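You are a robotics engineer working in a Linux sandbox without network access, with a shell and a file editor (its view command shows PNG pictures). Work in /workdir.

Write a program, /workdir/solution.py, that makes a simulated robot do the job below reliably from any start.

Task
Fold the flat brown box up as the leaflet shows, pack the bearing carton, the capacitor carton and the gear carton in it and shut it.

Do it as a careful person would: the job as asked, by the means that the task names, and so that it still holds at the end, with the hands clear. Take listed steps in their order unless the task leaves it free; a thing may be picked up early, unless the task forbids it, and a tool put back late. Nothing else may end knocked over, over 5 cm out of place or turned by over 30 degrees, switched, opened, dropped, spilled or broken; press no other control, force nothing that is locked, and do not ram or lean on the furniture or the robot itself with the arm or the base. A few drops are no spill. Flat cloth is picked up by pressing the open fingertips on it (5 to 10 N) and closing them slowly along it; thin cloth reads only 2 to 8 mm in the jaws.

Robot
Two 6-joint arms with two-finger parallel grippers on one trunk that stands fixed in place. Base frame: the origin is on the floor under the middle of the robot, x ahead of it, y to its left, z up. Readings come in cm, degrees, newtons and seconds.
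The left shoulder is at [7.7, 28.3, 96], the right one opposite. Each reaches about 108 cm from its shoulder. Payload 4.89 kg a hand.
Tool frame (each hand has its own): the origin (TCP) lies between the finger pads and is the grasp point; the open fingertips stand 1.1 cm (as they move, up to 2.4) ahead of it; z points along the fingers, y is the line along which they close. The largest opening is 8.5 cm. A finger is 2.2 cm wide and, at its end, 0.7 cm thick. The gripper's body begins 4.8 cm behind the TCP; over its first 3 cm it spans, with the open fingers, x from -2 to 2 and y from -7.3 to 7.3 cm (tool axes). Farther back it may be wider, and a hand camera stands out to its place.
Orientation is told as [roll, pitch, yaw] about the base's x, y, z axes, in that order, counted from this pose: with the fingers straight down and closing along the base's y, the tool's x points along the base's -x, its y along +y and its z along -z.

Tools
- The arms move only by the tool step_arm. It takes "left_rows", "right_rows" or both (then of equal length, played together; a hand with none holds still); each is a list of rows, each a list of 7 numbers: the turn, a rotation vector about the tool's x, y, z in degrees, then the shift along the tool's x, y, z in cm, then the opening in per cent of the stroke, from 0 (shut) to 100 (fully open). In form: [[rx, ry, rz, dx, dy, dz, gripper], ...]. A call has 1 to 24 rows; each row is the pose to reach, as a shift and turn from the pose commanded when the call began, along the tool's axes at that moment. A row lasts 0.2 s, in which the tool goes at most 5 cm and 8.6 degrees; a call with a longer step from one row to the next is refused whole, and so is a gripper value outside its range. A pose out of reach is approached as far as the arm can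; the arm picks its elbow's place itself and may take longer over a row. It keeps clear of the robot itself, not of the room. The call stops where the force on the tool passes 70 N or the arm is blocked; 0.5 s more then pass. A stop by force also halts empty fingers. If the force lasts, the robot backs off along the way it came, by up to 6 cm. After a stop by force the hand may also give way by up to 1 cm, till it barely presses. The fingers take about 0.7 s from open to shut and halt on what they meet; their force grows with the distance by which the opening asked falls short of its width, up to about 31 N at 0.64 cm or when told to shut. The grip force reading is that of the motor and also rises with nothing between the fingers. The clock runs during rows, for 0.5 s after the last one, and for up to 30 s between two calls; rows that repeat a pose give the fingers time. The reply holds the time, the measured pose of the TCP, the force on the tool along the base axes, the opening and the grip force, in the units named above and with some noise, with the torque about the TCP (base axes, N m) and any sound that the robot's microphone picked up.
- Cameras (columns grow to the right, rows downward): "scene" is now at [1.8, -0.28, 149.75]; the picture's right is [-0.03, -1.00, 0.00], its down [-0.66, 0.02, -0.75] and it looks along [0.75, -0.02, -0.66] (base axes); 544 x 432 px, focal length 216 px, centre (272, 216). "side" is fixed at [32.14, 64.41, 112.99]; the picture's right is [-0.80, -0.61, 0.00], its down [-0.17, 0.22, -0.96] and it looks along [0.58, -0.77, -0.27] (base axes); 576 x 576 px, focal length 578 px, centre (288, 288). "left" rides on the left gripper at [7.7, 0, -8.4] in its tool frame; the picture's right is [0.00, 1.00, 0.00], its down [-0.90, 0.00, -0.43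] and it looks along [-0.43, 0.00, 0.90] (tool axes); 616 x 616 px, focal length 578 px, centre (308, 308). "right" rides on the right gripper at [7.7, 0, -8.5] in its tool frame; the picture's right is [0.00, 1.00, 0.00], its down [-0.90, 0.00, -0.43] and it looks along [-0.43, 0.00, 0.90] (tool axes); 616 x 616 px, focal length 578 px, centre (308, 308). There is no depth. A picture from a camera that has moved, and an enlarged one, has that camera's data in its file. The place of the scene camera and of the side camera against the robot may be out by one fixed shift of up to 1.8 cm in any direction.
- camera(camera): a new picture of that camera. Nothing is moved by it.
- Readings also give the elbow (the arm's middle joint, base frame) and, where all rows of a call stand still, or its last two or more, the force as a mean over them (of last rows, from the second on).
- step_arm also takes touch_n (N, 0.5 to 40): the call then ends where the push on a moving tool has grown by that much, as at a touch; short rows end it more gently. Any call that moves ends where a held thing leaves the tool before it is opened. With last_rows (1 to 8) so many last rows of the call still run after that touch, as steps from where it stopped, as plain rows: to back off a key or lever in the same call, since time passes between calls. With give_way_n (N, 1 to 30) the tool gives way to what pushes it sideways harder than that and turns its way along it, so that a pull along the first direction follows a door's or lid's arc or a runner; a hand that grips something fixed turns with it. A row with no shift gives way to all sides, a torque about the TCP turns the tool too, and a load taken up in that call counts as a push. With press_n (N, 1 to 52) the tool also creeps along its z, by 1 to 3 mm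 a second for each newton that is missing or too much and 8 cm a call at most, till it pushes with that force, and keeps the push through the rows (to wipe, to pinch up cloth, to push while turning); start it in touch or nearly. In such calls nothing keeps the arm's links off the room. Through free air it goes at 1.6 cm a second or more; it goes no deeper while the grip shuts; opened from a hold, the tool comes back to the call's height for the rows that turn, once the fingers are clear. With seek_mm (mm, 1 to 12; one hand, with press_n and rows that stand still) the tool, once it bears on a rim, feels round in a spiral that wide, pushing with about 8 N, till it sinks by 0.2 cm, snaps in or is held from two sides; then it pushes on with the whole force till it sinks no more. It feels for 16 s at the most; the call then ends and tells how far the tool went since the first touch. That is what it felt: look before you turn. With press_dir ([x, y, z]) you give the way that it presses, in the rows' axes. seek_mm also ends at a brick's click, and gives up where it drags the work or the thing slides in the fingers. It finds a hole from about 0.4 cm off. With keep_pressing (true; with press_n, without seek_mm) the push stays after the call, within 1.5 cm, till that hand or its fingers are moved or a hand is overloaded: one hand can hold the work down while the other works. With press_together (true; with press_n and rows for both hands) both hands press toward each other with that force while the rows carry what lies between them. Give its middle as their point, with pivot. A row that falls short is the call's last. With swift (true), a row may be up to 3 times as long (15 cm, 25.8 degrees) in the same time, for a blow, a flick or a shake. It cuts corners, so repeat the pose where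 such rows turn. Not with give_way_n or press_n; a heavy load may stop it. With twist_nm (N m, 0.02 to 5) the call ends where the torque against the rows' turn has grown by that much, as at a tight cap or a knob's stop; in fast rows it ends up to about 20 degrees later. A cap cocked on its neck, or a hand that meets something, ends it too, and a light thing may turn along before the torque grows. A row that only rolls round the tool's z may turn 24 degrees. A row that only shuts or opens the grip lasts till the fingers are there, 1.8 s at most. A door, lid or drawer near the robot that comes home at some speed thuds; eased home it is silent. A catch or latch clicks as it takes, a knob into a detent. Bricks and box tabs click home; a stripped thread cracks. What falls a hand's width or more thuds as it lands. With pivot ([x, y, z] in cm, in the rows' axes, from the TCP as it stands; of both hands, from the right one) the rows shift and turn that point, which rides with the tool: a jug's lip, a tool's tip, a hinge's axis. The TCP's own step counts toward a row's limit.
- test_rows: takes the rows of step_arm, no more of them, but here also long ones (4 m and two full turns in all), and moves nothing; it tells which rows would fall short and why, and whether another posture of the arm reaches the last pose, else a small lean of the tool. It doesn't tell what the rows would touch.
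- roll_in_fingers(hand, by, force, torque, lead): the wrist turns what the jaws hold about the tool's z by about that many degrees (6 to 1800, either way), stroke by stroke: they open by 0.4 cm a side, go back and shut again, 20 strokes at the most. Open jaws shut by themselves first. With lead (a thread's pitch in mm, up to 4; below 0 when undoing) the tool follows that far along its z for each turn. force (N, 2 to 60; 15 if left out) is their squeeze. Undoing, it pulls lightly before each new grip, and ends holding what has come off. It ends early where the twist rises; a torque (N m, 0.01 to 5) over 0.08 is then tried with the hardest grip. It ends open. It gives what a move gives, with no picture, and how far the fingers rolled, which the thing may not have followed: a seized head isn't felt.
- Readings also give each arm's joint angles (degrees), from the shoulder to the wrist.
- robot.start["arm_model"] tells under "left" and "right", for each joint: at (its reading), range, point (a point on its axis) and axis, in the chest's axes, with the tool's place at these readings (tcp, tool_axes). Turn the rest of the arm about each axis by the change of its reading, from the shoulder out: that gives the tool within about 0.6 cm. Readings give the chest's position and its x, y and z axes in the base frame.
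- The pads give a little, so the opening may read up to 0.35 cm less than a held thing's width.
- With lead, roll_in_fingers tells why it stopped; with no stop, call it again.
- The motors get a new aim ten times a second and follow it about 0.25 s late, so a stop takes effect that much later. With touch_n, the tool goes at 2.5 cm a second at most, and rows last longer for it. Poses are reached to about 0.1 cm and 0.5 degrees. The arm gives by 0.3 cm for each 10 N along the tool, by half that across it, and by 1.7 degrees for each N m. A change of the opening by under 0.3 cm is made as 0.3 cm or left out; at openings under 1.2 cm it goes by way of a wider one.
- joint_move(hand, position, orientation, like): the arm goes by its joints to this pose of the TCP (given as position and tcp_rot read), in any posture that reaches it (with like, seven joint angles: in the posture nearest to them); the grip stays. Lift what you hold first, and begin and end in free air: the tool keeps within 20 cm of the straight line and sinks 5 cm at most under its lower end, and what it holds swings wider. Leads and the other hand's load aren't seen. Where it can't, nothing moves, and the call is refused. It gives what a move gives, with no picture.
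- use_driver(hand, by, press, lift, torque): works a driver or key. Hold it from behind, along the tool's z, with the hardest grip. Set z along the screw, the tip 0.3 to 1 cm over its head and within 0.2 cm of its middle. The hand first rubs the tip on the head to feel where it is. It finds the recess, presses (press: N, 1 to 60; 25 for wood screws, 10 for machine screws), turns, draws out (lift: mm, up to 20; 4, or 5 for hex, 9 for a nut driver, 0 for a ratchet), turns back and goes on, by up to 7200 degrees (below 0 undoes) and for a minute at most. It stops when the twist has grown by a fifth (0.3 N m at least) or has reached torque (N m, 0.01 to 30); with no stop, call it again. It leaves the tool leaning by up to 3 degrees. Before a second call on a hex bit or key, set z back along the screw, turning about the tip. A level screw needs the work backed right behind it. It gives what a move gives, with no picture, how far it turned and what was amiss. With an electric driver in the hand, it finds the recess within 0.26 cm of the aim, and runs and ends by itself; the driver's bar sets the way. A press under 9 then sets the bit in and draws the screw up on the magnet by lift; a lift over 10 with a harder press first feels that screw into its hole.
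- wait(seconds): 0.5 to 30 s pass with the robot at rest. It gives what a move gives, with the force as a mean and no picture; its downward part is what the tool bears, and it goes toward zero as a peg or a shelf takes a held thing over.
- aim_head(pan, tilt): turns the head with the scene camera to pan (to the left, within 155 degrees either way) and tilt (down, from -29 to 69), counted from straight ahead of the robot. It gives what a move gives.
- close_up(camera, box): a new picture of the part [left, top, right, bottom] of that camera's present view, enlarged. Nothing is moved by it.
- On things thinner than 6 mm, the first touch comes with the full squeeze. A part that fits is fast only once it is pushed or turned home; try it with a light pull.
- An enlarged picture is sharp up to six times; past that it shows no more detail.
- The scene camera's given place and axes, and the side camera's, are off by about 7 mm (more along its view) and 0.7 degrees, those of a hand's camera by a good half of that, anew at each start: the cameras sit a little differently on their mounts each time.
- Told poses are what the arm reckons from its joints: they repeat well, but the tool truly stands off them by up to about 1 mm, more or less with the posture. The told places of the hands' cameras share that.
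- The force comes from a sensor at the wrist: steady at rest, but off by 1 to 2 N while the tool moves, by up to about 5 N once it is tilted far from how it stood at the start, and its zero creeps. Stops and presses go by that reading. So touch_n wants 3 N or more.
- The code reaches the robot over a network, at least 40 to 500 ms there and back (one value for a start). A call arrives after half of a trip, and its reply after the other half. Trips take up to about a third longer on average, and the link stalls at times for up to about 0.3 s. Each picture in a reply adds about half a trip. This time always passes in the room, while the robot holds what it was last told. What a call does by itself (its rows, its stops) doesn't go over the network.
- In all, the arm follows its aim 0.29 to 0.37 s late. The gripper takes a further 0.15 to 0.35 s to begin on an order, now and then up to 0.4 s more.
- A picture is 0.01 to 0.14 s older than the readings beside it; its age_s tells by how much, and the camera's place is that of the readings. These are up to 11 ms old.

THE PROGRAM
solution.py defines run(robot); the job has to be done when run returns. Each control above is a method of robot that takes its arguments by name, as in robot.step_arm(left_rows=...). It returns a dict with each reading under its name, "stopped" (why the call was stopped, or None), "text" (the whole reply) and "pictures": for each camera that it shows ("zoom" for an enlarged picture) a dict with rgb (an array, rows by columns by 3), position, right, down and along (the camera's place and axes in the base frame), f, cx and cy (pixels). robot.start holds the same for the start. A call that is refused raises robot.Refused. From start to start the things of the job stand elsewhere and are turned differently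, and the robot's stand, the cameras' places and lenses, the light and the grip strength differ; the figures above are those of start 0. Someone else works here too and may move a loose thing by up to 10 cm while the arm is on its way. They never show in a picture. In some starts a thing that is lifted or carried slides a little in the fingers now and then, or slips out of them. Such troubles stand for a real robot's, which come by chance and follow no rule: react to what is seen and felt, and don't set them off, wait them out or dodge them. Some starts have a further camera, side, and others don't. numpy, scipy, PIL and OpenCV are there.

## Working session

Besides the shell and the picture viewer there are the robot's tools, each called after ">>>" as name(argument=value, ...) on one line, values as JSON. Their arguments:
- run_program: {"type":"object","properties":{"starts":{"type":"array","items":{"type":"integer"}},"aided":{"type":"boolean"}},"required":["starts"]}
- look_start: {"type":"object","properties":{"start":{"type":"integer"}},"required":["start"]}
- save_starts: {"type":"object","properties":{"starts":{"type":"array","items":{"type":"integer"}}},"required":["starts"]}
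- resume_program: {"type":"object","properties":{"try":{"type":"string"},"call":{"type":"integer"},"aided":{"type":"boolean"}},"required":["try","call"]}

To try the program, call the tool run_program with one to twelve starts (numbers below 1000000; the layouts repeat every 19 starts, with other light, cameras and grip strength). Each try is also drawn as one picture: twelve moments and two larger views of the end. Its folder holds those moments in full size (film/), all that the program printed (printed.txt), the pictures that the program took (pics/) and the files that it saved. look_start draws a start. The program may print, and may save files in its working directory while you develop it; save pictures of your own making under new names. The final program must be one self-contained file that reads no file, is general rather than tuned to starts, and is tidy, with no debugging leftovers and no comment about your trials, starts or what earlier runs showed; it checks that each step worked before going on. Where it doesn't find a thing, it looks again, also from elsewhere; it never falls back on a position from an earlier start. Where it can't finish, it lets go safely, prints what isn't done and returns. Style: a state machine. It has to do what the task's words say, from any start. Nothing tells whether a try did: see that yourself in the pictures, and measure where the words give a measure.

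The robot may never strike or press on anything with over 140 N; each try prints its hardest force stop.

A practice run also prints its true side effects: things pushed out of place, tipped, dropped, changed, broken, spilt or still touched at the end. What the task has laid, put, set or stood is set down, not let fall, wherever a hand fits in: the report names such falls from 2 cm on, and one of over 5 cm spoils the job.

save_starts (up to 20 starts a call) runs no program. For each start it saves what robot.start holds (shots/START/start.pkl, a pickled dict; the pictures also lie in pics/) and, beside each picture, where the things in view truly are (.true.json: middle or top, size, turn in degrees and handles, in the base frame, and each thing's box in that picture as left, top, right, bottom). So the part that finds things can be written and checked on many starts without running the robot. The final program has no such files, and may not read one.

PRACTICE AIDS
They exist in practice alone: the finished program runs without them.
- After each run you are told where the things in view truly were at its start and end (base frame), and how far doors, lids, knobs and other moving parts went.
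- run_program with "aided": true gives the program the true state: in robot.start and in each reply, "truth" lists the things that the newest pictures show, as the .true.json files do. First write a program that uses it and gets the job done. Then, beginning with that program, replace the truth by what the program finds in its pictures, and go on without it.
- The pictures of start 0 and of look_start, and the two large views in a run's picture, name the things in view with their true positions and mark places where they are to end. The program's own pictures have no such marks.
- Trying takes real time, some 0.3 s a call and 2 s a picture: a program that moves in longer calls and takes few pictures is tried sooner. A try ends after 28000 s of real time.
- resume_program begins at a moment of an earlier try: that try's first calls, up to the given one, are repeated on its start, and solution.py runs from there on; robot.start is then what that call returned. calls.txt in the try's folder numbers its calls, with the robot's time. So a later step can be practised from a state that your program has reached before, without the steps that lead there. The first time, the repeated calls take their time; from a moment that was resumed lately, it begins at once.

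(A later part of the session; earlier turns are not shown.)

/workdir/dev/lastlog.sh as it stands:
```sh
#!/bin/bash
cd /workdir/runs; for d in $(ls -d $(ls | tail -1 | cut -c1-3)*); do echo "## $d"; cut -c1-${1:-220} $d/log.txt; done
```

>>> resume_program(try="033_start7", call=230, aided=true)

```text
start 7: the program ran to its end; ended at 1233 s after 346 calls; force stops 0; side effects: capacitor carton was let fall 4 cm into its place; picture: runs/041_start7/film.png
truly, at the start (base frame, cm): flat brown box middle [69.6, 4.2, 76.1], turned 159.0 degrees; bearing carton middle [90.3, 13.3, 77.2], turned -93.0 degrees; flat brown box inside top [69.6, 4.0, 76.3], turned 159.0 degrees; capacitor carton middle [90.5, 3.5, 77.3], turned -71.0 degrees; gear carton middle [87.4, -6.7, 77.1], turned -90.0 degrees; test block lid middle [87.3, 40.0, 79.0], turned to -0.0 degrees (shut 0.0, open 100.0); flat brown box right lid wing middle [52.8, -11.9, 76.1], turned to 0.0 degrees (shut 90.0, open 0.0); quick-connect test block middle [88.0, 40.0, 78.1], turned -90.0 degrees; flat brown box lid flap middle [59.0, -24.1, 76.1], turned to 0.0 degrees (shut 90.0, open 0.0); flat brown box lid middle [62.4, -15.1, 76.1], turned to 0.0 degrees (shut 90.0, open 0.0); flat brown box inner wall middle [75.3, 19.1, 76.1], turned to 0.0 degrees (shut 90.0, open 0.0); flat brown box right back ear middle [55.6, -1.8, 76.1], turned to 0.0 degrees (shut 90.0, open 0.0); flat brown box right front ear middle [63.1, 18.1, 76.1], turned to -0.0 degrees (shut 90.0, open 0.0); flat brown box back wall middle [65.9, -5.7, 76.1], turned to -0.0 degrees (shut 90.0, open 0.0); flat brown box wall top middle [74.3, 16.6, 76.1], turned to -0.0 degrees (shut 90.0, open 0.0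); flat brown box left lid wing middle [71.6, -19.0, 76.1], turned to 0.0 degrees (shut 90.0, open 0.0)
truly, at the end (base frame, cm): flat brown box middle [65.0, 15.6, 76.1], turned 179.0 degrees; bearing carton middle [60.2, 15.4, 77.5], turned -91.0 degrees; flat brown box inside top [65.0, 15.4, 76.3], turned 179.0 degrees; capacitor carton middle [73.7, 15.1, 82.2], turned -91.0 degrees; gear carton middle [87.4, -6.7, 77.1], turned -90.0 degrees; flat brown box lid flap middle [64.7, -8.3, 90.4], turned to 57.8 degrees (shut 90.0, open 0.0); flat brown box wall top middle [65.1, 23.4, 81.0], turned to 88.0 degrees (shut 90.0, open 0.0); flat brown box right front ear middle [59.3, 23.5, 78.6], turned to 89.6 degrees (shut 90.0, open 0.0); flat brown box front wall middle [65.1, 23.7, 78.6], turned to 89.4 degrees (shut 90.0, open 0.0); flat brown box inner wall middle [65.1, 23.0, 78.6], turned to 91.1 degrees (shut 90.0, open 0.0); flat brown box left front ear middle [70.8, 23.3, 78.6], turned to 89.6 degrees (shut 90.0, open 0.0); flat brown box right lid wing middle [56.5, -1.5, 85.4], turned to 89.9 degrees (shut 90.0, open 0.0); flat brown box lid middle [64.7, -2.5, 83.8], turned to -0.2 degrees (shut 90.0, open 0.0); flat brown box left lid wing middle [72.9, -1.7, 85.4], turned to 90.5 degrees (shut 90.0, open 0.0); flat brown box right side middle [56.3, 15.7, 78.6], turned to 89.2 degrees (shut 90.0, open 0.0); test block lid middle [87.3, 40.0, 79.0], turned to -0.0 degrees (shut 0.0, open 100.0)
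truly, parts that move: test block lid turns from 0 (shut) to 100 (open) degrees: -0 at the start, -0 to -0 on the way, -0 at the end; flat brown box right lid wing turns from 90 (shut) to 0 (open) degrees: 0 at the start, 0 to 159.4 on the way, 89.9 at the end; flat brown box lid flap turns from 90 (shut) to 0 (open) degrees: 0 at the start, 0 to 109 on the way, 57.8 at the end; flat brown box lid turns from 90 (shut) to 0 (open) degrees: 0 at the start, -0.4 to 4 on the way, -0.2 at the end; flat brown box inner wall turns from 90 (shut) to 0 (open) degrees: 0 at the start, 0 to 121.3 on the way, 91.1 at the end; flat brown box right back ear turns from 90 (shut) to 0 (open) degrees: 0 at the start, -17.6 to 162.6 on the way, 90.3 at the end; flat brown box right front ear turns from 90 (shut) to 0 (open) degrees: -0 at the start, -0 to 92.3 on the way, 89.6 at the end; flat brown box back wall turns from 90 (shut) to 0 (open) degrees: -0 at the start, -2 to 38 on the way, 37.8 at the end
Trouble with putting the cartons in: test drop.
Trouble with putting the cartons in: test drop.
Trouble with putting the cartons in: test drop.
Trouble with picking the cartons: the capacitor carton has been moved.
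Trouble with picking the cartons: the capacitor carton has been moved.
Trouble with picking the cartons: the capacitor carton has been moved.
Trouble with picking the cartons: the capacitor carton has been moved.
Trouble with finding the cartons: the capacitor carton is nowhere to be seen.
Trouble with picking the cartons: the capacitor carton has been moved.
Trouble with finding the cartons: the capacitor carton is nowhere to be seen.
Trouble with picking the cartons: the capacitor carton has been moved.
Trouble with finding the cartons: the capacitor carton is nowhere to be seen.
Trouble with finding the cartons: the capacitor carton is nowhere to be seen.
Trouble with picking the cartons: the capacitor carton has been moved.
Trouble with picking the cartons: the capacitor carton has been moved.
Trouble with picking the cartons: the capacitor carton has been moved.
Trouble with finding the cartons: the capacitor carton is nowhere to be seen.
Trouble with picking the cartons: the capacitor carton has been moved.
Trouble with finding the cartons: the capacitor carton is nowhere to be seen.
Trouble with picking the cartons: the capacitor carton has been moved.
Trouble with picking the cartons: the capacitor carton has been moved.
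Not done: picking the cartons, putting the cartons in, checking the cartons, shutting the lid, taking the hands away.
```

```bash
cd /workdir/dev; ./lastlog.sh 200 | head -90; ls /workdir/runs/041_start7 /workdir/runs/041_start7/pics | tail -40
```

```text
## 041_start7
resumed find_carton 599.0 599.0
== find_carton 599.0
     carton#0 bearing m0.91 q1.00 [90.41 13.04 76.13] -3 [4.4 4.4 2.4] true[90.3 13.3 76. ] -3 tilt 0
     carton#1 capacitor m0.92 q1.00 [90.66  3.29 76.11] 17 [3.4 5.8 2.6] true[90.5  3.5 76. ] 19 tilt 0
     carton#2 gear m0.90 q1.00 [87.4  -6.89 76.11] -0 [4.  5.2 2.2] true[87.4 -6.7 76. ] 0 tilt 0
== pick_carton 603.6
   plan left 0 -3 0 1.8 -29
   plan left 1 87 0 5.7 -8
   plan right 0 -3 30 -0.3 50
   NOTE 607.4 ['left hand out of reach, approached as far as the arm can: row 6 (row 6: joint 3 at its end (1 is at the shoulder); short by 1.8 cm and 2.0 degrees)']
     carton#3 bearing m0.89 q1.00 [90.44 13.16 76.13] -3 [4.4 4.4 2.4] true[90.3 13.3 76. ] -3 tilt 0
gripped t=619.2 | l tip[25.32 -2.1   0.47] e[ 0.03 -0.1   0.01] F[0.52 0.02 0.75] g4.41
     >  box[-0.2  -0.07 -0.02] yaw -1.0 tilt 0 fS=89 fFE=90 fBE=93 WT=88 IW=91 BW=38 FLAP=58 fW=90 unseen:nS,nFE,nBE,FW,LID,nW bear[25.15 -2.07  1.08] -2 t0 capa[ 25.53 -11.67   1.18] 19 t0 gear[ 22.6
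== put_carton_in 619.2
   carry [np.float64(3.07)]
DROPPED at 8.2
     >  box[-0.2  -0.07 -0.02] yaw -1.0 tilt 0 nS=89 fS=89 nFE=90 fFE=90 nBE=90 fBE=93 FW=89 WT=88 IW=91 BW=38 fW=90 unseen:LID,FLAP,nW bear[ 6.4  -0.04  2.38] -7 t90 capa[ 25.53 -11.67   1.18] 19 t0 
Trouble with putting the cartons in: test drop.
== recover 627.2
     look#4 [65.18 15.51 76.12] -1.0 err[ 0.18 -0.09  0.12] -0.32 q0.31 0.32 bw=35 lid=3  4.4s
== find_carton 635.1
     carton#5 bearing m0.17 q0.00 NONE true[71.6 15.5 76.3] -7 tilt 90
     carton#6 capacitor m0.92 q1.00 [90.67  3.34 76.11] 17 [3.4 5.8 2.6] true[90.5  3.5 76. ] 19 tilt 0
     carton#7 gear m0.88 q1.00 [87.42 -6.86 76.11] -1 [4.  5.2 2.2] true[87.4 -6.7 76. ] 0 tilt 0
     carton#8 bearing m0.63 q1.00 [71.79 15.31 76.12] -7 [2.4 4.4 4.4] true[71.6 15.5 76.3] -7 tilt 90
     carton#9 capacitor m0.21 q0.00 NONE true[90.5  3.5 76. ] 19 tilt 0
     carton#10 gear m0.20 q0.00 NONE true[87.4 -6.7 76. ] 0 tilt 0
== pick_carton 644.6
   plan left 0 -7 0 -0.1 3
   plan left 1 83 0 -0.6 116
   plan right 0 -7 0 -0.0 15
   plan right 1 83 0 -0.6 128
     carton#11 bearing m0.66 q1.00 [71.81 15.36 76.14] -7 [2.4 4.4 4.4] true[71.6 15.5 76.3] -7 tilt 90
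gripped t=658.5 | l tip[6.6  0.06 0.51] e[-0.03  0.1   0.04] F[ 0.26 -0.24  0.69] g4.41
     >  box[-0.19  0.08 -0.02] yaw -1.0 tilt 0 nS=89 fS=89 nFE=90 fFE=90 nBE=90 fBE=93 FW=89 WT=88 IW=91 BW=38 fW=90 unseen:LID,FLAP,nW bear[6.42 0.1  2.38] -7 t90 capa[ 25.53 -11.56   1.18] 19 t0 gea
== put_carton_in 658.5
   carry [np.float64(2.97)]
DROPPED at 9.2
     >  box[-0.19  0.08 -0.02] yaw -1.0 tilt 0 nS=89 fS=89 nFE=90 fFE=90 nBE=90 fBE=93 FW=89 WT=88 IW=91 BW=38 fW=90 unseen:LID,FLAP,nW bear[12.11  0.2   1.08] 9 t0 capa[ 25.53 -11.56   1.18] 19 t0 ge
Trouble with putting the cartons in: test drop.
== recover 663.8
     look#12 [65.14 15.49 76.12] -1.0 err[ 0.14 -0.11  0.12] -0.33 q0.30 0.32 bw=36 lid=2  4.2s
== find_carton 671.9
     carton#13 bearing m0.49 q0.42 NONE true[77.3 15.5 76. ] 9 tilt 0
     carton#14 capacitor m0.93 q1.00 [90.65  3.34 76.12] 18 [3.4 5.8 2.6] true[90.5  3.5 76. ] 19 tilt 0
     carton#15 gear m0.92 q1.00 [87.42 -6.85 76.1 ] -0 [4.  5.2 2.2] true[87.4 -6.7 76. ] 0 tilt 0
     carton#16 bearing m0.88 q1.00 [77.39 15.35 76.13] 8 [4.4 4.4 2.4] true[77.3 15.5 76. ] 9 tilt 0
     carton#17 capacitor m0.22 q0.00 NONE true[90.5  3.5 76. ] 19 tilt 0
     carton#18 gear m0.21 q0.00 NONE true[87.4 -6.7 76. ] 0 tilt 0
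== pick_carton 681.1
   plan left 0 8 0 0.8 -19
   plan left 1 -82 0 -0.9 42
   plan right 0 8 3 0.6 1
     carton#19 bearing m0.87 q1.00 [77.46 15.39 76.12] 8 [4.4 4.4 2.4] true[77.3 15.5 76. ] 9 tilt 0
gripped t=697.6 | l tip[12.39  0.09  0.47] e[ 0.08 -0.04  0.02] F[ 0.25 -0.18  1.03] g4.41
     >  box[-0.14  0.11 -0.02] yaw -1.0 tilt 0 nS=89 fS=89 nFE=90 fFE=90 nBE=90 fBE=93 FW=89 WT=88 IW=91 BW=38 fW=90 unseen:LID,FLAP,nW bear[12.26  0.13  1.08] 9 t0 capa[ 25.57 -11.53   1.18] 19 t0 ge
== put_carton_in 697.6
   carry [np.float64(2.92)]
over t=703.2 | l tip[-4.92 -0.2   6.11] e[-0.01 -0.   -0.14] F[ 0.11 -0.4  -0.8 ] g4.41
     >  box[-0.14  0.11 -0.02] yaw -1.0 tilt 0 nS=89 fS=89 nFE=90 fFE=90 nBE=90 fBE=93 FW=89 WT=88 IW=91 BW=38 nW=90 unseen:LID,FLAP,fW bear[-5.04 -0.18  6.68] -1 t0 capa[ 25.57 -11.53   1.18] 19 t0 g
down t=708.0 | l tip[-4.81 -0.2   0.76] e[ 0.1  -0.01  0.  ] F[ 0.71 -0.39  0.6 ] g4.41
== check_carton 711.9
     look#20 [65.16 15.52 76.12] -1.0 err[ 0.16 -0.08  0.12] -0.28 q0.31 0.32   0.2s
     carton#21 bearing m0.87 q1.00 [60.33 15.3  76.4 ] -1 [4.4 4.4 2.4] true[60.2 15.4 76.3] -1 tilt 0
== find_carton 714.3
     carton#22 capacitor m0.93 q1.00 [90.65  3.35 76.11] 18 [3.4 5.8 2.6] true[90.5  3.5 76. ] 19 tilt 0
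     carton#23 gear m0.89 q1.00 [87.4  -6.87 76.11] -0 [4.  5.2 2.2] true[87.4 -6.7 76. ] 0 tilt 0
== pick_carton 718.4
   plan left 0 18 9 2.8 -17
   plan left 1 -72 9 5.5 93
   plan right 0 18 12 2.7 -2
   NOTE 723.5 ['left hand out of reach, approached as far as the arm can: row 5 (row 5: joint 3 at its end (1 is at the shoulder); short by 1.4 cm and 2.0 degrees)']
     carton#24 capacitor m0.91 q1.00 [90.68  3.45 76.06] 18 [3.4 5.8 2.6] true[90.5  3.5 76. ] 19 tilt 0
gripped t=736.3 | l tip[ 25.86 -11.71   0.64] e[ 0.01 -0.12  0.08] F[-0.09 -0.13  1.1 ] g5.81
     >  box[-0.16  0.08 -0.02] yaw -1.0 tilt 0 fS=89 fFE=90 nBE=90 fBE=93 IW=91 BW=38 FLAP=58 nW=90 fW=90 unseen:nS,nFE,FW,WT bear[-4.96 -0.2   1.38] -1 t0 capa[ 25.65 -11.78   1.18] 18 t0 gear[ 22.62
== put_carton_in 736.3
   carry [np.float64(3.88)]
DROPPED at 8.6
     >  box[-0.16  0.08 -0.02] yaw -1.0 tilt 0 nS=89 fS=89 nFE=90 fFE=90 nBE=90 fBE=93 FW=89 WT=88 IW=91 BW=38 fW=90 unseen:LID,FLAP,nW bear[-4.96 -0.2   1.38] -1 t0 capa[ 8.55 -0.27  6.08] -1 t1 gear
Trouble with putting the cartons in: test drop.
== recover 744.2
     look#25 [65.16 15.51 76.12] -1.0 err[ 0.16 -0.09  0.12] -0.33 q0.27 0.29 bw=35 lid=3  4.6s
== find_carton 752.3
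     carton#26 capacitor m0.17 q0.00 NONE true[73.7 15.1 80.9] -1 tilt 1
     carton#27 gear m0.92 q1.00 [87.42 -6.86 76.1 ] -0 [4.  5.2 2.2] true[87.4 -6.7 76. ] 0 tilt 0
     carton#28 capacitor m0.65 q0.71 [74.73 16.65 76.14] 90 [2.6 3.4 5.8] true[73.7 15.1 80.9] -1 tilt 1
     carton#29 gear m0.21 q0.00 NONE true[87.4 -6.7 76. ] 0 tilt 0
== pick_carton 762.0
   plan left 0 90 0 1.1 -5
578_left.json
578_left.png
582_left.json
582_left.png
588_zoom.json
588_zoom.png
589_left.json
589_left.png
591_left.json
591_left.png
593_left.json
593_left.png
595_left.json
595_left.png
597_right.json
597_right.png
599_right.json
599_right.png
601_left.json
601_left.png
604_zoom.json
604_zoom.png
605_left.json
605_left.png
607_left.json
607_left.png
609_left.json
609_left.png
613_left.json
613_left.png
618_zoom.json
618_zoom.png
619_left.json
619_left.png
622_left.json
622_left.png
624_left.json
624_left.png
628_left.json
628_left.png
```

```bash
cd /workdir/dev; cat eyes2.py
```

```text
# ---------------------------------------------------------------- eyes

BOX = Figure.box()
FLAT = np.zeros(len(RANGES))
YAWS = range(-45, 46, 3)
CARD_COLOUR = vec(0, -0.2, -0.52)
MOUNT_ERRORS = {"scene": vec(1.2, 1.2, 1.4, 0.6, 0.6, 0.6), **{hand: vec(0.3, 0.3, 0.4, 0.35, 0.35, 0.35) for hand in HANDS}}


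def state_of(pose, angles=None):
    return vec(*pose.place, pose.yaw, *([angles[name] for name in RANGES] if angles else []))


def family(names):
    """These panels and all that hang on them."""
    found = set(names)
    for name, panel in PANELS.items():
        if panel.parent in found:
            found.add(name)
    return found


class Eyes:
    """Takes pictures and fits the box and the cartons to them."""

    def __init__(self, robot, arms):
        self.robot, self.arms = robot, arms
        self.mounts = {camera: np.zeros(6) for camera in MOUNT_ERRORS}
        self.tints = {camera: np.zeros(3) for camera in MOUNT_ERRORS}
        self.survey, self.surveyed = [], None  # the pictures of the flat blank, and its state in them
        self.overview = None

    # ------------------------------------------------------------ taking pictures

    def _view(self, camera, picture):
        balls = np.vstack([self.arms.balls(hand, self.arms.joint_angles(hand), self.arms.measured(hand).gap) for hand in HANDS])
        return View(camera, picture, balls, self.tints[camera]).mounted(self.mounts[camera])

    def view(self, camera):
        return self._view(camera, self.robot.camera(camera=camera)["pictures"][camera])

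    def face(self, point):
        """Turns the head to a point."""
        way = point - self.view("scene").pose.place
        self.robot.aim_head(pan=float(np.degrees(np.arctan2(way[1], way[0]))),
                            tilt=float(np.degrees(np.arctan2(-way[2], np.linalg.norm(way[:2])))))
        self.overview = self.view("scene")

    def close_up(self, point, half):
        """The scene camera's picture of all within half of a point, as far as it is in its view."""
        whole = self.overview
        size = np.array(whole.colour.shape[1::-1])
        span = size * min(0.5, whole.focal * half / ((point - whole.pose.place) @ whole.pose.axes[:, 2]) / size[0])
        middle = np.clip(whole.pixels(point), span, size - span)
        box = [*(middle - span).astype(int).tolist(), *(middle + span).astype(int).tolist()]
        return self._view("scene", self.robot.close_up(camera="scene", box=box)["pictures"]["zoom"])

    # ------------------------------------------------------------ fitting

    def fit(self, figure, state, spread, views, reaches, left_out=(), cameras=()):
        """Moves a state, and the mounts of the named cameras, till the figure's rims lie on the pictures' edges."""
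        start = np.concatenate([state, *[np.zeros(6) for _ in cameras]])
        scale = np.concatenate([spread, *[MOUNT_ERRORS[camera] for camera in cameras]])
        free = np.flatnonzero(scale)
        values = np.concatenate([state, *[self.mounts[camera] for camera in cameras]])

        def take(values):
            self.mounts.update(zip(cameras, values[len(state):].reshape(-1, 6)))
            for view in views if cameras else ():
                view.mounted(self.mounts[view.camera])
            return values[:len(state)]

        def misses(values):
            poses = figure.poses(take(values))
            return np.concatenate([some.misses(poses) for some in edges])

        for reach in reaches:
            edges = [Edges(view, figure, take(values), reach, left_out) for view in views]
            miss, weight = misses(values), np.tanh(np.concatenate([some.strength for some in edges]) / 0.2) ** 2 / 0.3 ** 2
            rates = np.array([misses(values + 0.01 * scale * np.eye(len(values))[k]) - miss for k in free]).T / 0.01
            step = np.zeros(len(free))
            for width in np.geomspace(reach, max(0.06, reach / 5), 6):
                trust = rates.T * weight / (1 + ((miss + rates @ step) / width) ** 2)
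                step = -np.linalg.solve(trust @ rates + np.eye(len(free)), trust @ miss + (values - start)[free] / scale[free])
            values[free] += step * scale[free]
        return take(values)

    @staticmethod
    def scores(figure, state, views, reach=0.15, left_out=()):
        """The part and the score of each rim point in view."""
        edges = [Edges(view, figure, state, reach, left_out) for view in views]
        return np.concatenate([some.parts for some in edges]), np.concatenate([some.score() for some in edges])

    def rating(self, state, views, maps, left_out=()):
        """How well a state of the box agrees with the pictures, by its edges and by its silhouette."""
        return (self.scores(BOX, state, views, 0.25, left_out)[1].sum()
                + sum(plan.score(BOX, state, left_out) for plan in maps))

    def unfold(self, state, views, maps, unsure):
        """Tries the unsure creases through their ranges, from the floor outward, keeping the likeliest few states."""
        names = [name for name in PANELS if name in unsure]
        states = [state]
        for done, name in enumerate(names, 1):
            left_out, scored = family(names[done:]), []
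            index = 4 + list(RANGES).index(name)
            for known in states:
                trials = [vec(*known[:index], angle, *known[index + 1:])
                          for angle in steps(*RANGES[name], 1.5 if name in ("back wall", "lid") else 3)]
                sums = [self.rating(trial, views, maps, left_out) - 0.02 * abs(trial[index] - state[index]) for trial in trials]
                scored += [(total, trial) for k, (total, trial) in enumerate(zip(sums, trials))
                           if total == max(sums[max(0, k - 2):k + 3])]
            states = [trial for _, trial in sorted(scored, key=lambda pair: -pair[0])[:3]]
        return states

    # ------------------------------------------------------------ the box

    def find_blank(self):
        """Looks for the flat blank ahead, and then to either side."""
        for y in (0, 45, -45):
            self.face(vec(70, y, 76))
            view = self.close_up(vec(70, y, 76), 60)
            match, state = max((Map(view, "card", vec(70, y, z), 62, 0.6).locate(BOX, vec(70, y, z, 0, *FLAT), YAWS)
                                for z in range(64, 90, 4)), key=lambda found: found[0])
            print('     locate', match, state[:4])  #DEV
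            if match > 0.5:
                return level_pose(*self.fit(BOX, state, vec(3, 3, 3, 4, *FLAT), [view], (2, 1.2, 0.6, 0.4))[:4])
        raise Trouble("the blank is nowhere to be seen")

    def calibrate(self, views, box):
        """Fits the flat blank and the cameras' mounts to pictures from several sides."""
        self.survey = views
        state = self.fit(BOX, vec(*state_of(box), *FLAT), vec(3, 3, 3, 3, *FLAT), views,
                         (3, 2, 1.2, 0.8, 0.5, 0.3, 0.2, 0.2), cameras=list(self.mounts))
        quality = [self.scores(BOX, state, [view])[1].mean() for view in views]
        print('     calibrated', state[:4], np.array(quality), self.mounts)  #DEV
        if min(quality) < 0.1:
            self.mounts = {camera: np.zeros(6) for camera in MOUNT_ERRORS}
            raise Trouble("the pictures of the blank do not agree")
        self.surveyed = state
        spots = level_pose(*state[:4]) @ np.array([(u, v, CARD) for u in range(-7, 8, 2) for v in range(-30, 18, 2)])
        for camera in self.tints:
            colour = np.median(np.vstack([view.colour_at(view.pixels(spots[view.shows(spots)]))
                                          for view in views if view.camera == camera]), axis=0)
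            self.tints[camera] += colour - colour[0] - CARD_COLOUR
        return level_pose(*state[:4])

    def settle(self, box, height):
        """Fits the survey's pictures anew to the bench's height as it was felt. Tells the box's corrected pose."""
        was = self.surveyed
        spread = vec(3, 3, 0.02, 3, *FLAT)
        self.surveyed = self.fit(BOX, vec(*was[:2], height, *was[3:]), spread, self.survey, (0.5, 0.3, 0.2), cameras=list(self.mounts))
        print('     settled', self.surveyed[:4], self.mounts)  #DEV
        return level_pose(*(state_of(box) + (self.surveyed - was)[:4]))

    def measure(self, hand, box, angles, unsure, worked):
        """Where the box is and how its creases stand, by the scene camera and a hand's. Unworked creases stay flat."""
        views = [self.close_up(box @ vec(0, -7, 2), 30), self.view(hand)]
        lying = vec(1.5, 1.5, 0, 3, *FLAT)
        bending = vec(0.5, 0.5, 0, 1, *[4 * (name in worked) for name in RANGES])
        loose = family(unsure)
        state = self.fit(BOX, state_of(box, angles), lying, views, (1.2, 0.6, 0.3), loose)
        quality = self.scores(BOX, state, views, 0.2, loose)[1].mean()
        if quality < 0.15:
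            views[0] = self.close_up(box @ vec(0, -7, 2), 45)
            match, state = Map(views[0], "card", state, 55, 0.5).locate(BOX, state, YAWS)
            print('     locate', match, state[:4])  #DEV
            if match < 0.3:
                raise Trouble("the box is not where it was")
            state = self.fit(BOX, state, lying, views, (1.5, 0.8, 0.5, 0.3), loose)
        maps = [Map(view, "card", state[:3] - 7 * V, 34, 0.34) for view in views]
        for _ in range(2):
            fits = [self.fit(BOX, trial, bending, views, (0.4, 0.2)) for trial in self.unfold(state, views, maps, unsure)]
            state = max(fits, key=lambda trial: self.rating(trial, views, maps))
            parts, scores = self.scores(BOX, state, views, 0.2)
            unsure = {name for name in worked - unsure if scores[parts == name].sum() < -2.5}
            self.report = quality, scores.mean(), unsure, views, state  #DEV
            if not unsure:
                break
        if scores.mean() < 0.12:
            raise Trouble("the box does not look as it should")
        return level_pose(*state[:4]), dict(zip(RANGES, state[4:]))

    def find_bench_edge(self, box):
        """How far ahead the bench begins: where its top, followed toward the robot, changes its shade."""
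        plan = Map(self.survey[0].mounted(self.mounts["scene"]), "card", box @ vec(0, -7, 0), 34, 0.5)
        bare = plan.seen & (cv2.dilate(plan.likeness, np.ones((3, 3))) < 0.3)
        for row in range(len(bare) // 2, 3, -1):
            columns = bare[row - 3:row + 4].all(axis=0)
            if columns.sum() > 10:
                nearer, farther = (np.median(plan.colour[first:first + 3, columns], axis=0) for first in (row - 3, row + 1))
                if np.abs(np.median(farther - nearer, axis=0)).max() > 0.2:
                    return plan.cells[row, 0, 0] - 0.7
        return box.place[0] - 12

    # ------------------------------------------------------------ the cartons

    def find_carton(self, name, view, middle, half, nearest):
        """The carton within half of a point and no nearer than that, on whichever face it lies, or None."""
        def locate(figure, point, half, grain, step):
            plan = Map(view, name, point, half, grain)
            plan.likeness[plan.cells[..., 0] < nearest] = 0
            return plan.locate(figure, vec(*point, 0), range(-90, 90, step), FLANKS)

        view, fits = view.without_print(middle, dark=name == "gear"), []
        match, rough = locate(Figure.carton(name, CARTONS[name]), middle, half, 0.33, 15)
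        for turns in range(3):
            size = np.roll(CARTONS[name], turns)
            size[:2].sort()
            figure = Figure.carton(name, size)
            state = self.fit(figure, locate(figure, rough[:3], 9, 0.2, 6)[1], vec(1, 1, 0.3, 8), [view], (0.7, 0.4, 0.25, 0.2))
            parts, scores = self.scores(figure, state, [view])
            top = scores[parts == "top"]
            count = len(figure.panels["top"].rim)
            fits.append((top.sum() / count + 0.08 * (turns == 0), (top > 0).sum() / count, state, size))
        _, outlined, state, size = max(fits, key=lambda fit: fit[0])
        self.report = match, [round(fit[0], 2) for fit in fits], outlined, state, size  #DEV
        if match < 0.35 or outlined < 0.7:
            return None
        symmetry = 90 if size[0] == size[1] else 180
        return Carton(level_pose(*state[:3], (state[3] + symmetry / 2) % symmetry - symmetry / 2), size)
```

```bash
cd /workdir/dev; cat t7.py; echo -----; cat t5.py; echo ----; cat deveyes.py; echo ---; cat devarms.py; ./lastlog.sh 160 | sed -n 90,130p
```

```text
exec(open('/workdir/dev/evalrun.py').read().split("if __name__")[0])
class E(Eyes):
    def __init__(s, files): Eyes.__init__(s, None, None); s.files = files
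    def load(s, f, cam):
        c = json.load(open(f + '.json')); c['rgb'] = cv2.imread(f + '.png')[..., ::-1]
        return View(cam, c, np.array([[0, 0, -100., 1]]), np.zeros(3))
    def close_up(s, p, h): return s.load(s.files[0], 'scene')
    def view(s, cam): return s.load(s.files[1], cam)
P = '/workdir/runs/034_start210/pics/'
e = E([P + '456_zoom', P + '457_right'])
a = {n: 90. for n in RANGES}; a.update({'inner wall': 180, 'back wall': 88, 'lid': 92, 'flap': 88})
b, a = e.measure('right', level_pose(76.6, 8.5, 76, -21), a, {'lid', 'near wing', 'far wing'}, set(RANGES))
print(b.place, {k: round(v) for k, v in a.items()}, e.report[:3])
-----
exec(open('/workdir/dev/evalrun.py').read().split("if __name__")[0])
import sys
ims=[]
for arg in sys.argv[1:]:
    run,_,idx=arg.partition(':'); E=Replay(run); idx=[int(i) for i in idx.split(',')] if idx else None
    for i,l in enumerate(E.log):
        if l['kind']!='carton' or (idx and i not in idx): continue
        E.mounts,E.tints=l['mounts'],l['tints']; v=E.load(l['views'][0]); T=allT(l); n=l['name']
        c=E.find_carton(n,v,l['middle'],l['half'],l['nearest']); r=E.report
        t=true_carton(T,n) if n+' carton' in T else None
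        bad=c is None or r[1][0]<max(r[1][1:])+0.2 or r[0]<0.6 or r[2]<0.85 or (t and (np.abs(c.pose.place-t.place).max()>0.3 or abs((c.pose.yaw-t.yaw+45)%90-45)>3))
        if idx or bad: print(run,i,n[:4],'NONE' if c is None else (f'{c.pose.place-t.place} {(c.pose.yaw-t.yaw+45)%90-45:.1f}' if t else '')+f' {c.size}',f'm{r[0]:.2f} q{r[2]:.2f}',np.array(r[1]))
        if idx:
            at=t.place if t else r[3][:3]
            v=v.without_print(l['middle'],n=='gear'); v.rgb=np.uint8(np.clip(np.exp(v.colour)-6,0,255)); im=draw(v,Figure.carton(n,r[4]),r[3],k=2); p=np.int32(2*v.pixels(at+Z)); h=int(2*5*v.focal/np.linalg.norm(at-v.pose.place))
            im=np.pad(im,((h,h),(h,h),(0,0))); ims.append(im[max(0,p[1]):p[1]+2*h,max(0,p[0]):p[0]+2*h])
if ims: sheet(ims,cols=4,size=330)
----

import pickle, time
TN = {'front wall': 'front wall', 'back wall': 'back wall', 'lid': 'lid', 'flap': 'lid flap'}
for _w, _t in (('near', 'right'), ('far', 'left')):
    TN.update({f'{_w} side': f'{_t} side', f'{_w} front ear': f'{_t} front ear', f'{_w} back ear': f'{_t} back ear', f'{_w} wing': f'{_t} lid wing'})
def true_angles(T, angles):
    a = dict(angles)
    a.update({n: T[t]['now'] for n, t in TN.items() if t in T})
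    if 'inner wall' in T and 'wall top' in T: a['inner wall'] = T['inner wall']['now'] + T['wall top']['now']
    return a
def true_carton(T, name):
    t = T[name + ' carton']; c = t['centre']
    return level_pose(c[0], c[1], t['foot_top_z'][0], (t['yaw'] + 180) % 180 - 90)
SH = {n: ''.join(w[0] for w in n.split()) for n in RANGES}; SH.update({'far wing': 'fwg', 'near wing': 'nwg', 'flap': 'flap', 'lid': 'lid'})
def box_error(b, T):
    if 'flat brown box' not in T: return ''
    t = true_box(T); return f"err{b.place - t.place} {b.yaw - t.yaw:.2f}"
RealEyes = Eyes
class Tap:
    def __init__(self, robot): self.robot, self.last = robot, {}
    def __getattr__(self, name):
        def call(**k):
            self.last = getattr(self.robot, name)(**k); return self.last
        return call
class Eyes(RealEyes):
    def __init__(self, robot, arms):
        RealEyes.__init__(self, Tap(robot), arms); self.log, self.taken = [], []
    def _view(self, camera, picture):
        v = RealEyes._view(self, camera, picture)
        v.rec = dict(name=camera, cam={k: x for k, x in picture.items() if k != 'rgb'}, reading={k: x for k, x in self.arms.reading.items() if k not in ('pictures', 'text', 'truth')}, T=truth(self.robot.last))
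        self.taken.append(v.rec); return v
    def save(self, kind, views, **data):
        self.log.append(dict(kind=kind, state=STATE[0], views=list(views), mounts=dict(self.mounts), tints={k: v.copy() for k, v in self.tints.items()}, **data))
        pickle.dump(dict(log=self.log, model=self.arms.model), open('looks.pkl', 'wb'))
        T = {}
        for v in views: T.update(v['T'])
        return T
    def find_blank(self):
        self.taken = []
        try: b = RealEyes.find_blank(self)
        finally: T = self.save('find', self.taken[2:])
        print('     found', b.place, round(b.yaw, 1), box_error(b, T)); return b
    def calibrate(self, views, box):
        T = self.save('calibrate', [v.rec for v in views]); b = RealEyes.calibrate(self, views, box)
        print('     calib', b.place, round(b.yaw, 1), box_error(b, T)); return b
    def measure(self, hand, box, angles, unsure, worked):
        self.taken = []; t = time.process_time()
        try: b, a = RealEyes.measure(self, hand, box, angles, unsure, worked)
        finally: T = self.save('measure', self.taken, box=(box.place, box.axes), angles=dict(angles), unsure=set(unsure), worked=set(worked))
        ta = true_angles(T, {n: np.nan for n in RANGES}); q = self.report
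        print(f'     look#{len(self.log) - 1}', b.place, round(b.yaw, 1), box_error(b, T), f'q{q[0]:.2f} {q[1]:.2f}',
              ' '.join(f"{SH[n]}={a[n]:.0f}" + (f"/{ta[n]:.0f}" if np.isfinite(ta[n]) else '') for n in RANGES if n in unsure or abs(a[n] - ta[n]) > 4 or abs(a[n] - angles[n]) > 6), q[2] or '', f'{time.process_time() - t:.1f}s')
        return b, a
    def find_carton(self, name, view, middle, half, nearest):
        T = self.save('carton', [view.rec], name=name, middle=middle, half=half, nearest=nearest)
        c = RealEyes.find_carton(self, name, view, middle, half, nearest); r = self.report
        o = f'     carton#{len(self.log) - 1} {name} m{r[0]:.2f} q{r[2]:.2f} ' + ('NONE' if c is None else f'{c.pose.place} {c.pose.yaw:.0f} {c.size}')
        if name + ' carton' in T:
            t = true_carton(T, name); o += f" true{t.place} {t.yaw:.0f} tilt {T[name + ' carton'].get('tilt')}"
        print(o); return c
---
np.set_printoptions(precision=2, suppress=True, linewidth=200)
def _note(self, plans, options):
    r = self.reading
    extra = [l for l in r['text'].split('\n') if not l.startswith(('clock', 'left_', 'right_', 'chest', 'head', 'left joints', 'right joints'))]
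    if r['stopped'] and 'as was asked' in r['stopped']:
        extra = [l for l in extra if 'as was asked' not in l]
    if extra: print('   NOTE', r['clock'], [l[:260] for l in extra])
Arms.note = _note
def show(job, tag, hands=(LEFT, RIGHT)):
    a = job.arms; inv = job.box.inverse()
    print(f"{tag} t={a.reading['clock']}", *[f"| {h[0]} tip{inv @ a.measured(h).tip} e{inv.axes @ (a.measured(h).place - a.aim[h].place)} F{inv.axes @ vec(*a.reading.get(h + '_mean force', a.reading[h + '_wrist_force']))} g{a.reading[h + '_finger_gap']}" for h in hands])
CAMS = {}
SHORT = {'right side': 'nS', 'left side': 'fS', 'right front ear': 'nFE', 'left front ear': 'fFE', 'right back ear': 'nBE', 'left back ear': 'fBE', 'front wall': 'FW', 'wall top': 'WT', 'inner wall': 'IW', 'back wall': 'BW', 'lid': 'LID', 'lid flap': 'FLAP', 'right lid wing': 'nW', 'left lid wing': 'fW'}
def truth(r):
    return {t['name'].replace('flat brown box ', ''): t for t in r.get('truth', [])}
def snap(job, cam, where=(0, 0, 2), half=15, tag=''):
    robot = job.arms.robot
    if cam in (LEFT, RIGHT):
        r = robot.camera(camera=cam)
    else:
        if cam == 'scene': CAMS[cam] = dict(job.eyes.overview.rec['cam'], rgb=job.eyes.overview.colour)
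        if cam not in CAMS:
            CAMS[cam] = (robot.start if cam in robot.start.get('pictures', {}) else robot.camera(camera=cam))['pictures'][cam]
        c = CAMS[cam]
        d = job.box @ vec(*where) - c['position']; z = d @ c['along']
        x = c['cx'] + c['f'] * (d @ c['right']) / z; y = c['cy'] + c['f'] * (d @ c['down']) / z; h = c['f'] * half / z
        H, W = c['rgb'].shape[:2]
        r = robot.close_up(camera=cam, box=[int(max(0, x - h)), int(max(0, y - h * H / W)), int(min(W, x + h)), int(min(H, y + h * H / W))])
    T = truth(r)
    o = ' '.join(f"{s}={T[n]['now']:.0f}" for n, s in SHORT.items() if n in T and abs(T[n]['now']) > 0.5)
    o += ' unseen:' + ','.join(s for n, s in SHORT.items() if n not in T)
    if 'flat brown box' in T:
        t = T['flat brown box']; o = f"box{job.box.inverse() @ vec(*t['centre'])} yaw {(t['yaw'] + 360) % 360 - 180} tilt {t['tilt']} " + o
    if T: print('     >', tag, o, *[f"{n[:4]}{job.box.inverse() @ vec(*T[n]['centre'])} {(T[n]['yaw'] + 180) % 180 - 90:.0f} t{T[n].get('tilt')}" for n in T if n.endswith(' carton') and STATE[0].endswith(('carton', 'carton_in', 'lid'))])
    return T
PIV = {'right side': (-8.65, 0), 'left side': (8.65, 0), 'front wall': (0, 8.15), 'back wall': (0, -8.15), 'flat brown box': (0, 0)}
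def true_box(T):
    t = T['flat brown box']; c = vec(*t['centre']); yaws = [np.radians(t['yaw'] - 180)]; w = [1 / .005]
    for n, p in PIV.items():
        if n in T and 'pivot' in T[n]:
            d = vec(*T[n]['pivot']) - c
            yaws.append(np.arctan2(d[1], d[0]) - np.arctan2(p[1], p[0])); w.append(8.4 / .04)
            a = T[n]['axis']; ref = {'right side': 90, 'left side': -90, 'front wall': 0, 'back wall': 180}[n]
            yaws.append(np.arctan2(a[1], a[0]) - np.radians(ref)); w.append(1 / .003)
    w = np.array(w) ** 2
    yaw = np.degrees(np.angle((w * np.exp(1j * np.array(yaws))).sum()))
    return Pose([c[0], c[1], 76.0], turn(Z, yaw))
PEEK = [False]
def _peek(self, tag=''):
    if PEEK[0]: snap(self, 'side' if PEEK[0] == 'side' else 'scene', half=16, tag=tag)
Job.peek = _peek
STATE = ['']
SAVED = []
OPT = dict(resume=None, state=None, held=None, stop=None, visits=99)
JOBKEYS = ('box', 'angles', 'unsure', 'last_worked', 'worked', 'locked', 'held_at', 'carrier', 'carton_in_hand', 'cartons', 'waiting', 'bench_edge')
def plain(x):
    if isinstance(x, Pose): return ('POSE', x.place.copy(), x.axes.copy(), x.gap)
    if isinstance(x, Carton): return ('CARTON', plain(x.pose), x.size)
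    if isinstance(x, (list, np.ndarray)): return x.copy()
    if isinstance(x, dict): return {k: plain(v) for k, v in x.items()}
    if isinstance(x, set): return set(x)
    return x
def posed(x):
    if isinstance(x, tuple) and len(x) == 4 and isinstance(x[0], str) and x[0] == 'POSE': return Pose(*x[1:])
    if isinstance(x, tuple) and len(x) == 3 and isinstance(x[0], str) and x[0] == 'CARTON': return Carton(posed(x[1]), x[2])
    if isinstance(x, dict): return {k: posed(v) for k, v in x.items()}
    return x
def dev_state(job, state, troubled):
    STATE[0] = state; print('==', 'recover' if troubled else state, job.arms.reading['clock'])
    SAVED.append(dict(state=state, clock=job.arms.reading['clock'], job=plain({k: getattr(job, k, None) for k in JOBKEYS}), aim=plain(job.arms.aim),
                      eyes=plain({k: v for k, v in vars(job.eyes).items() if k in ('mounts', 'tints')})))
    pickle.dump(dict(states=SAVED, model=job.arms.model), open('states.pkl', 'wb'))
    return state == OPT['stop'] or len(SAVED) > OPT['visits']
def dev_prepare(robot):
    if 'arm_model' not in robot.start:
        robot.start['arm_model'] = pickle.load(open('/workdir/runs/029_start5/looks.pkl', 'rb'))['model']
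def dev_start(job, state):
    if OPT['resume']:
        clock = job.arms.reading['clock']
        S = min(pickle.load(open(f"/workdir/runs/{OPT['resume']}/states.pkl", 'rb'))['states'], key=lambda s: abs(s['clock'] - clock))
        print('resumed', S['state'], S['clock'], clock)
        vars(job).update(posed(S['job'])); vars(job.eyes).update(posed(S['eyes'])); job.arms.aim = posed(S['aim'])
        job.eyes.overview = job.eyes.view('scene')
        job.worked = job.worked or {n for n, a in job.angles.items() if abs(a) > 5}
        return job, OPT['state'] or S['state']
    if OPT['state']:
        T = {}
        for cam in ('scene', 'side', LEFT, RIGHT):
            try: T.update(truth(job.arms.robot.camera(camera=cam)))
            except job.arms.robot.Refused: pass
        job.box = true_box(T); job.angles = true_angles(T, job.angles); job.held_at = OPT['held']
        job.peek('resumed')
        return job, OPT['state']
    return job, state
_print = print
_LOG = []
def print(*a, **k):
    if not _LOG: _LOG.append(open('log.txt', 'w', buffering=1))
    _print(*a, **k, file=_LOG[0])
    if a and isinstance(a[0], str) and a[0].startswith(('Trouble', 'Not done', 'The box')): _print(*a, **k)
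   plan left 0 90 0 1.1 -5
   plan left 1 0 0 -0.9 55
   plan right 0 90 0 1.1 7
   plan right 1 0 3 -1.0 72
     carton#30 capacitor m0.59 q0.50 NONE true[73.7 15.1 80.9] -1 tilt 1
Trouble with picking the cartons: the capacitor carton has been moved.
== recover 771.8
     look#31 [65.16 15.51 76.12] -0.9 err[ 0.16 -0.09  0.12] -0.23 q0.27 0.29 bw=35 lid=3  4.7s
== find_carton 781.4
     carton#32 capacitor m0.17 q0.00 NONE true[73.7 15.1 80.9] -1 tilt 1
     carton#33 gear m0.89 q1.00 [87.42 -6.84 76.11] -0 [4.  5.2 2.2] true[87.4 -6.7 76. ] 0 tilt 0
     carton#34 capacitor m0.65 q0.71 [74.64 13.13 76.15] 89 [2.6 3.4 5.8] true[73.7 15.1 80.9] -1 tilt 1
     carton#35 gear m0.20 q0.00 NONE true[87.4 -6.7 76. ] 0 tilt 0
== pick_carton 791.9
   plan left 0 89 0 1.1 -5
   plan left 1 -1 0 -0.9 55
   plan right 0 89 0 1.1 7
   plan right 1 -1 0 -0.9 67
     carton#36 capacitor m0.60 q0.50 NONE true[73.7 15.1 80.9] -1 tilt 1
Trouble with picking the cartons: the capacitor carton has been moved.
== recover 801.8
     look#37 [65.15 15.51 76.12] -1.0 err[ 0.15 -0.09  0.12] -0.27 q0.27 0.29 bw=35 lid=3  4.7s
== find_carton 811.4
     carton#38 capacitor m0.17 q0.00 NONE true[73.7 15.1 80.9] -1 tilt 1
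     carton#39 gear m0.89 q1.00 [87.4  -6.84 76.11] -0 [4.  5.2 2.2] true[87.4 -6.7 76. ] 0 tilt 0
     carton#40 capacitor m0.65 q0.71 [74.72 16.64 76.14] 89 [2.6 3.4 5.8] true[73.7 15.1 80.9] -1 tilt 1
     carton#41 gear m0.18 q0.00 NONE true[87.4 -6.7 76. ] 0 tilt 0
== pick_carton 821.0
   plan left 0 89 0 1.1 -4
   plan left 1 -1 0 -0.9 55
   plan right 0 89 0 1.1 7
   plan right 1 -1 0 -0.9 67
     carton#42 capacitor m0.60 q0.50 NONE true[73.7 15.1 80.9] -1 tilt 1
Trouble with picking the cartons: the capacitor carton has been moved.
== recover 831.6
     look#43 [65.15 15.51 76.12] -1.0 err[ 0.15 -0.09  0.12] -0.29 q0.27 0.29 bw=35 lid=3  4.6s
== find_carton 840.2
     carton#44 capacitor m0.17 q0.00 NONE true[73.7 15.1 80.9] -1 tilt 1
     carton#45 gear m0.93 q1.00 [87.42 -6.86 76.1 ] -0 [4.  5.2 2.2] true[87.4 -6.7 76. ] 0 tilt 0
     carton#46 capacitor m0.66 q0.71 [74.65 13.2  76.14] 89 [2.6 3.4 5.8] true[73.7 15.1 80.9] -1 tilt 1
     carton#47 gear m0.21 q0.00 NONE true[87.4 -6.7 76. ] 0 tilt 0
```

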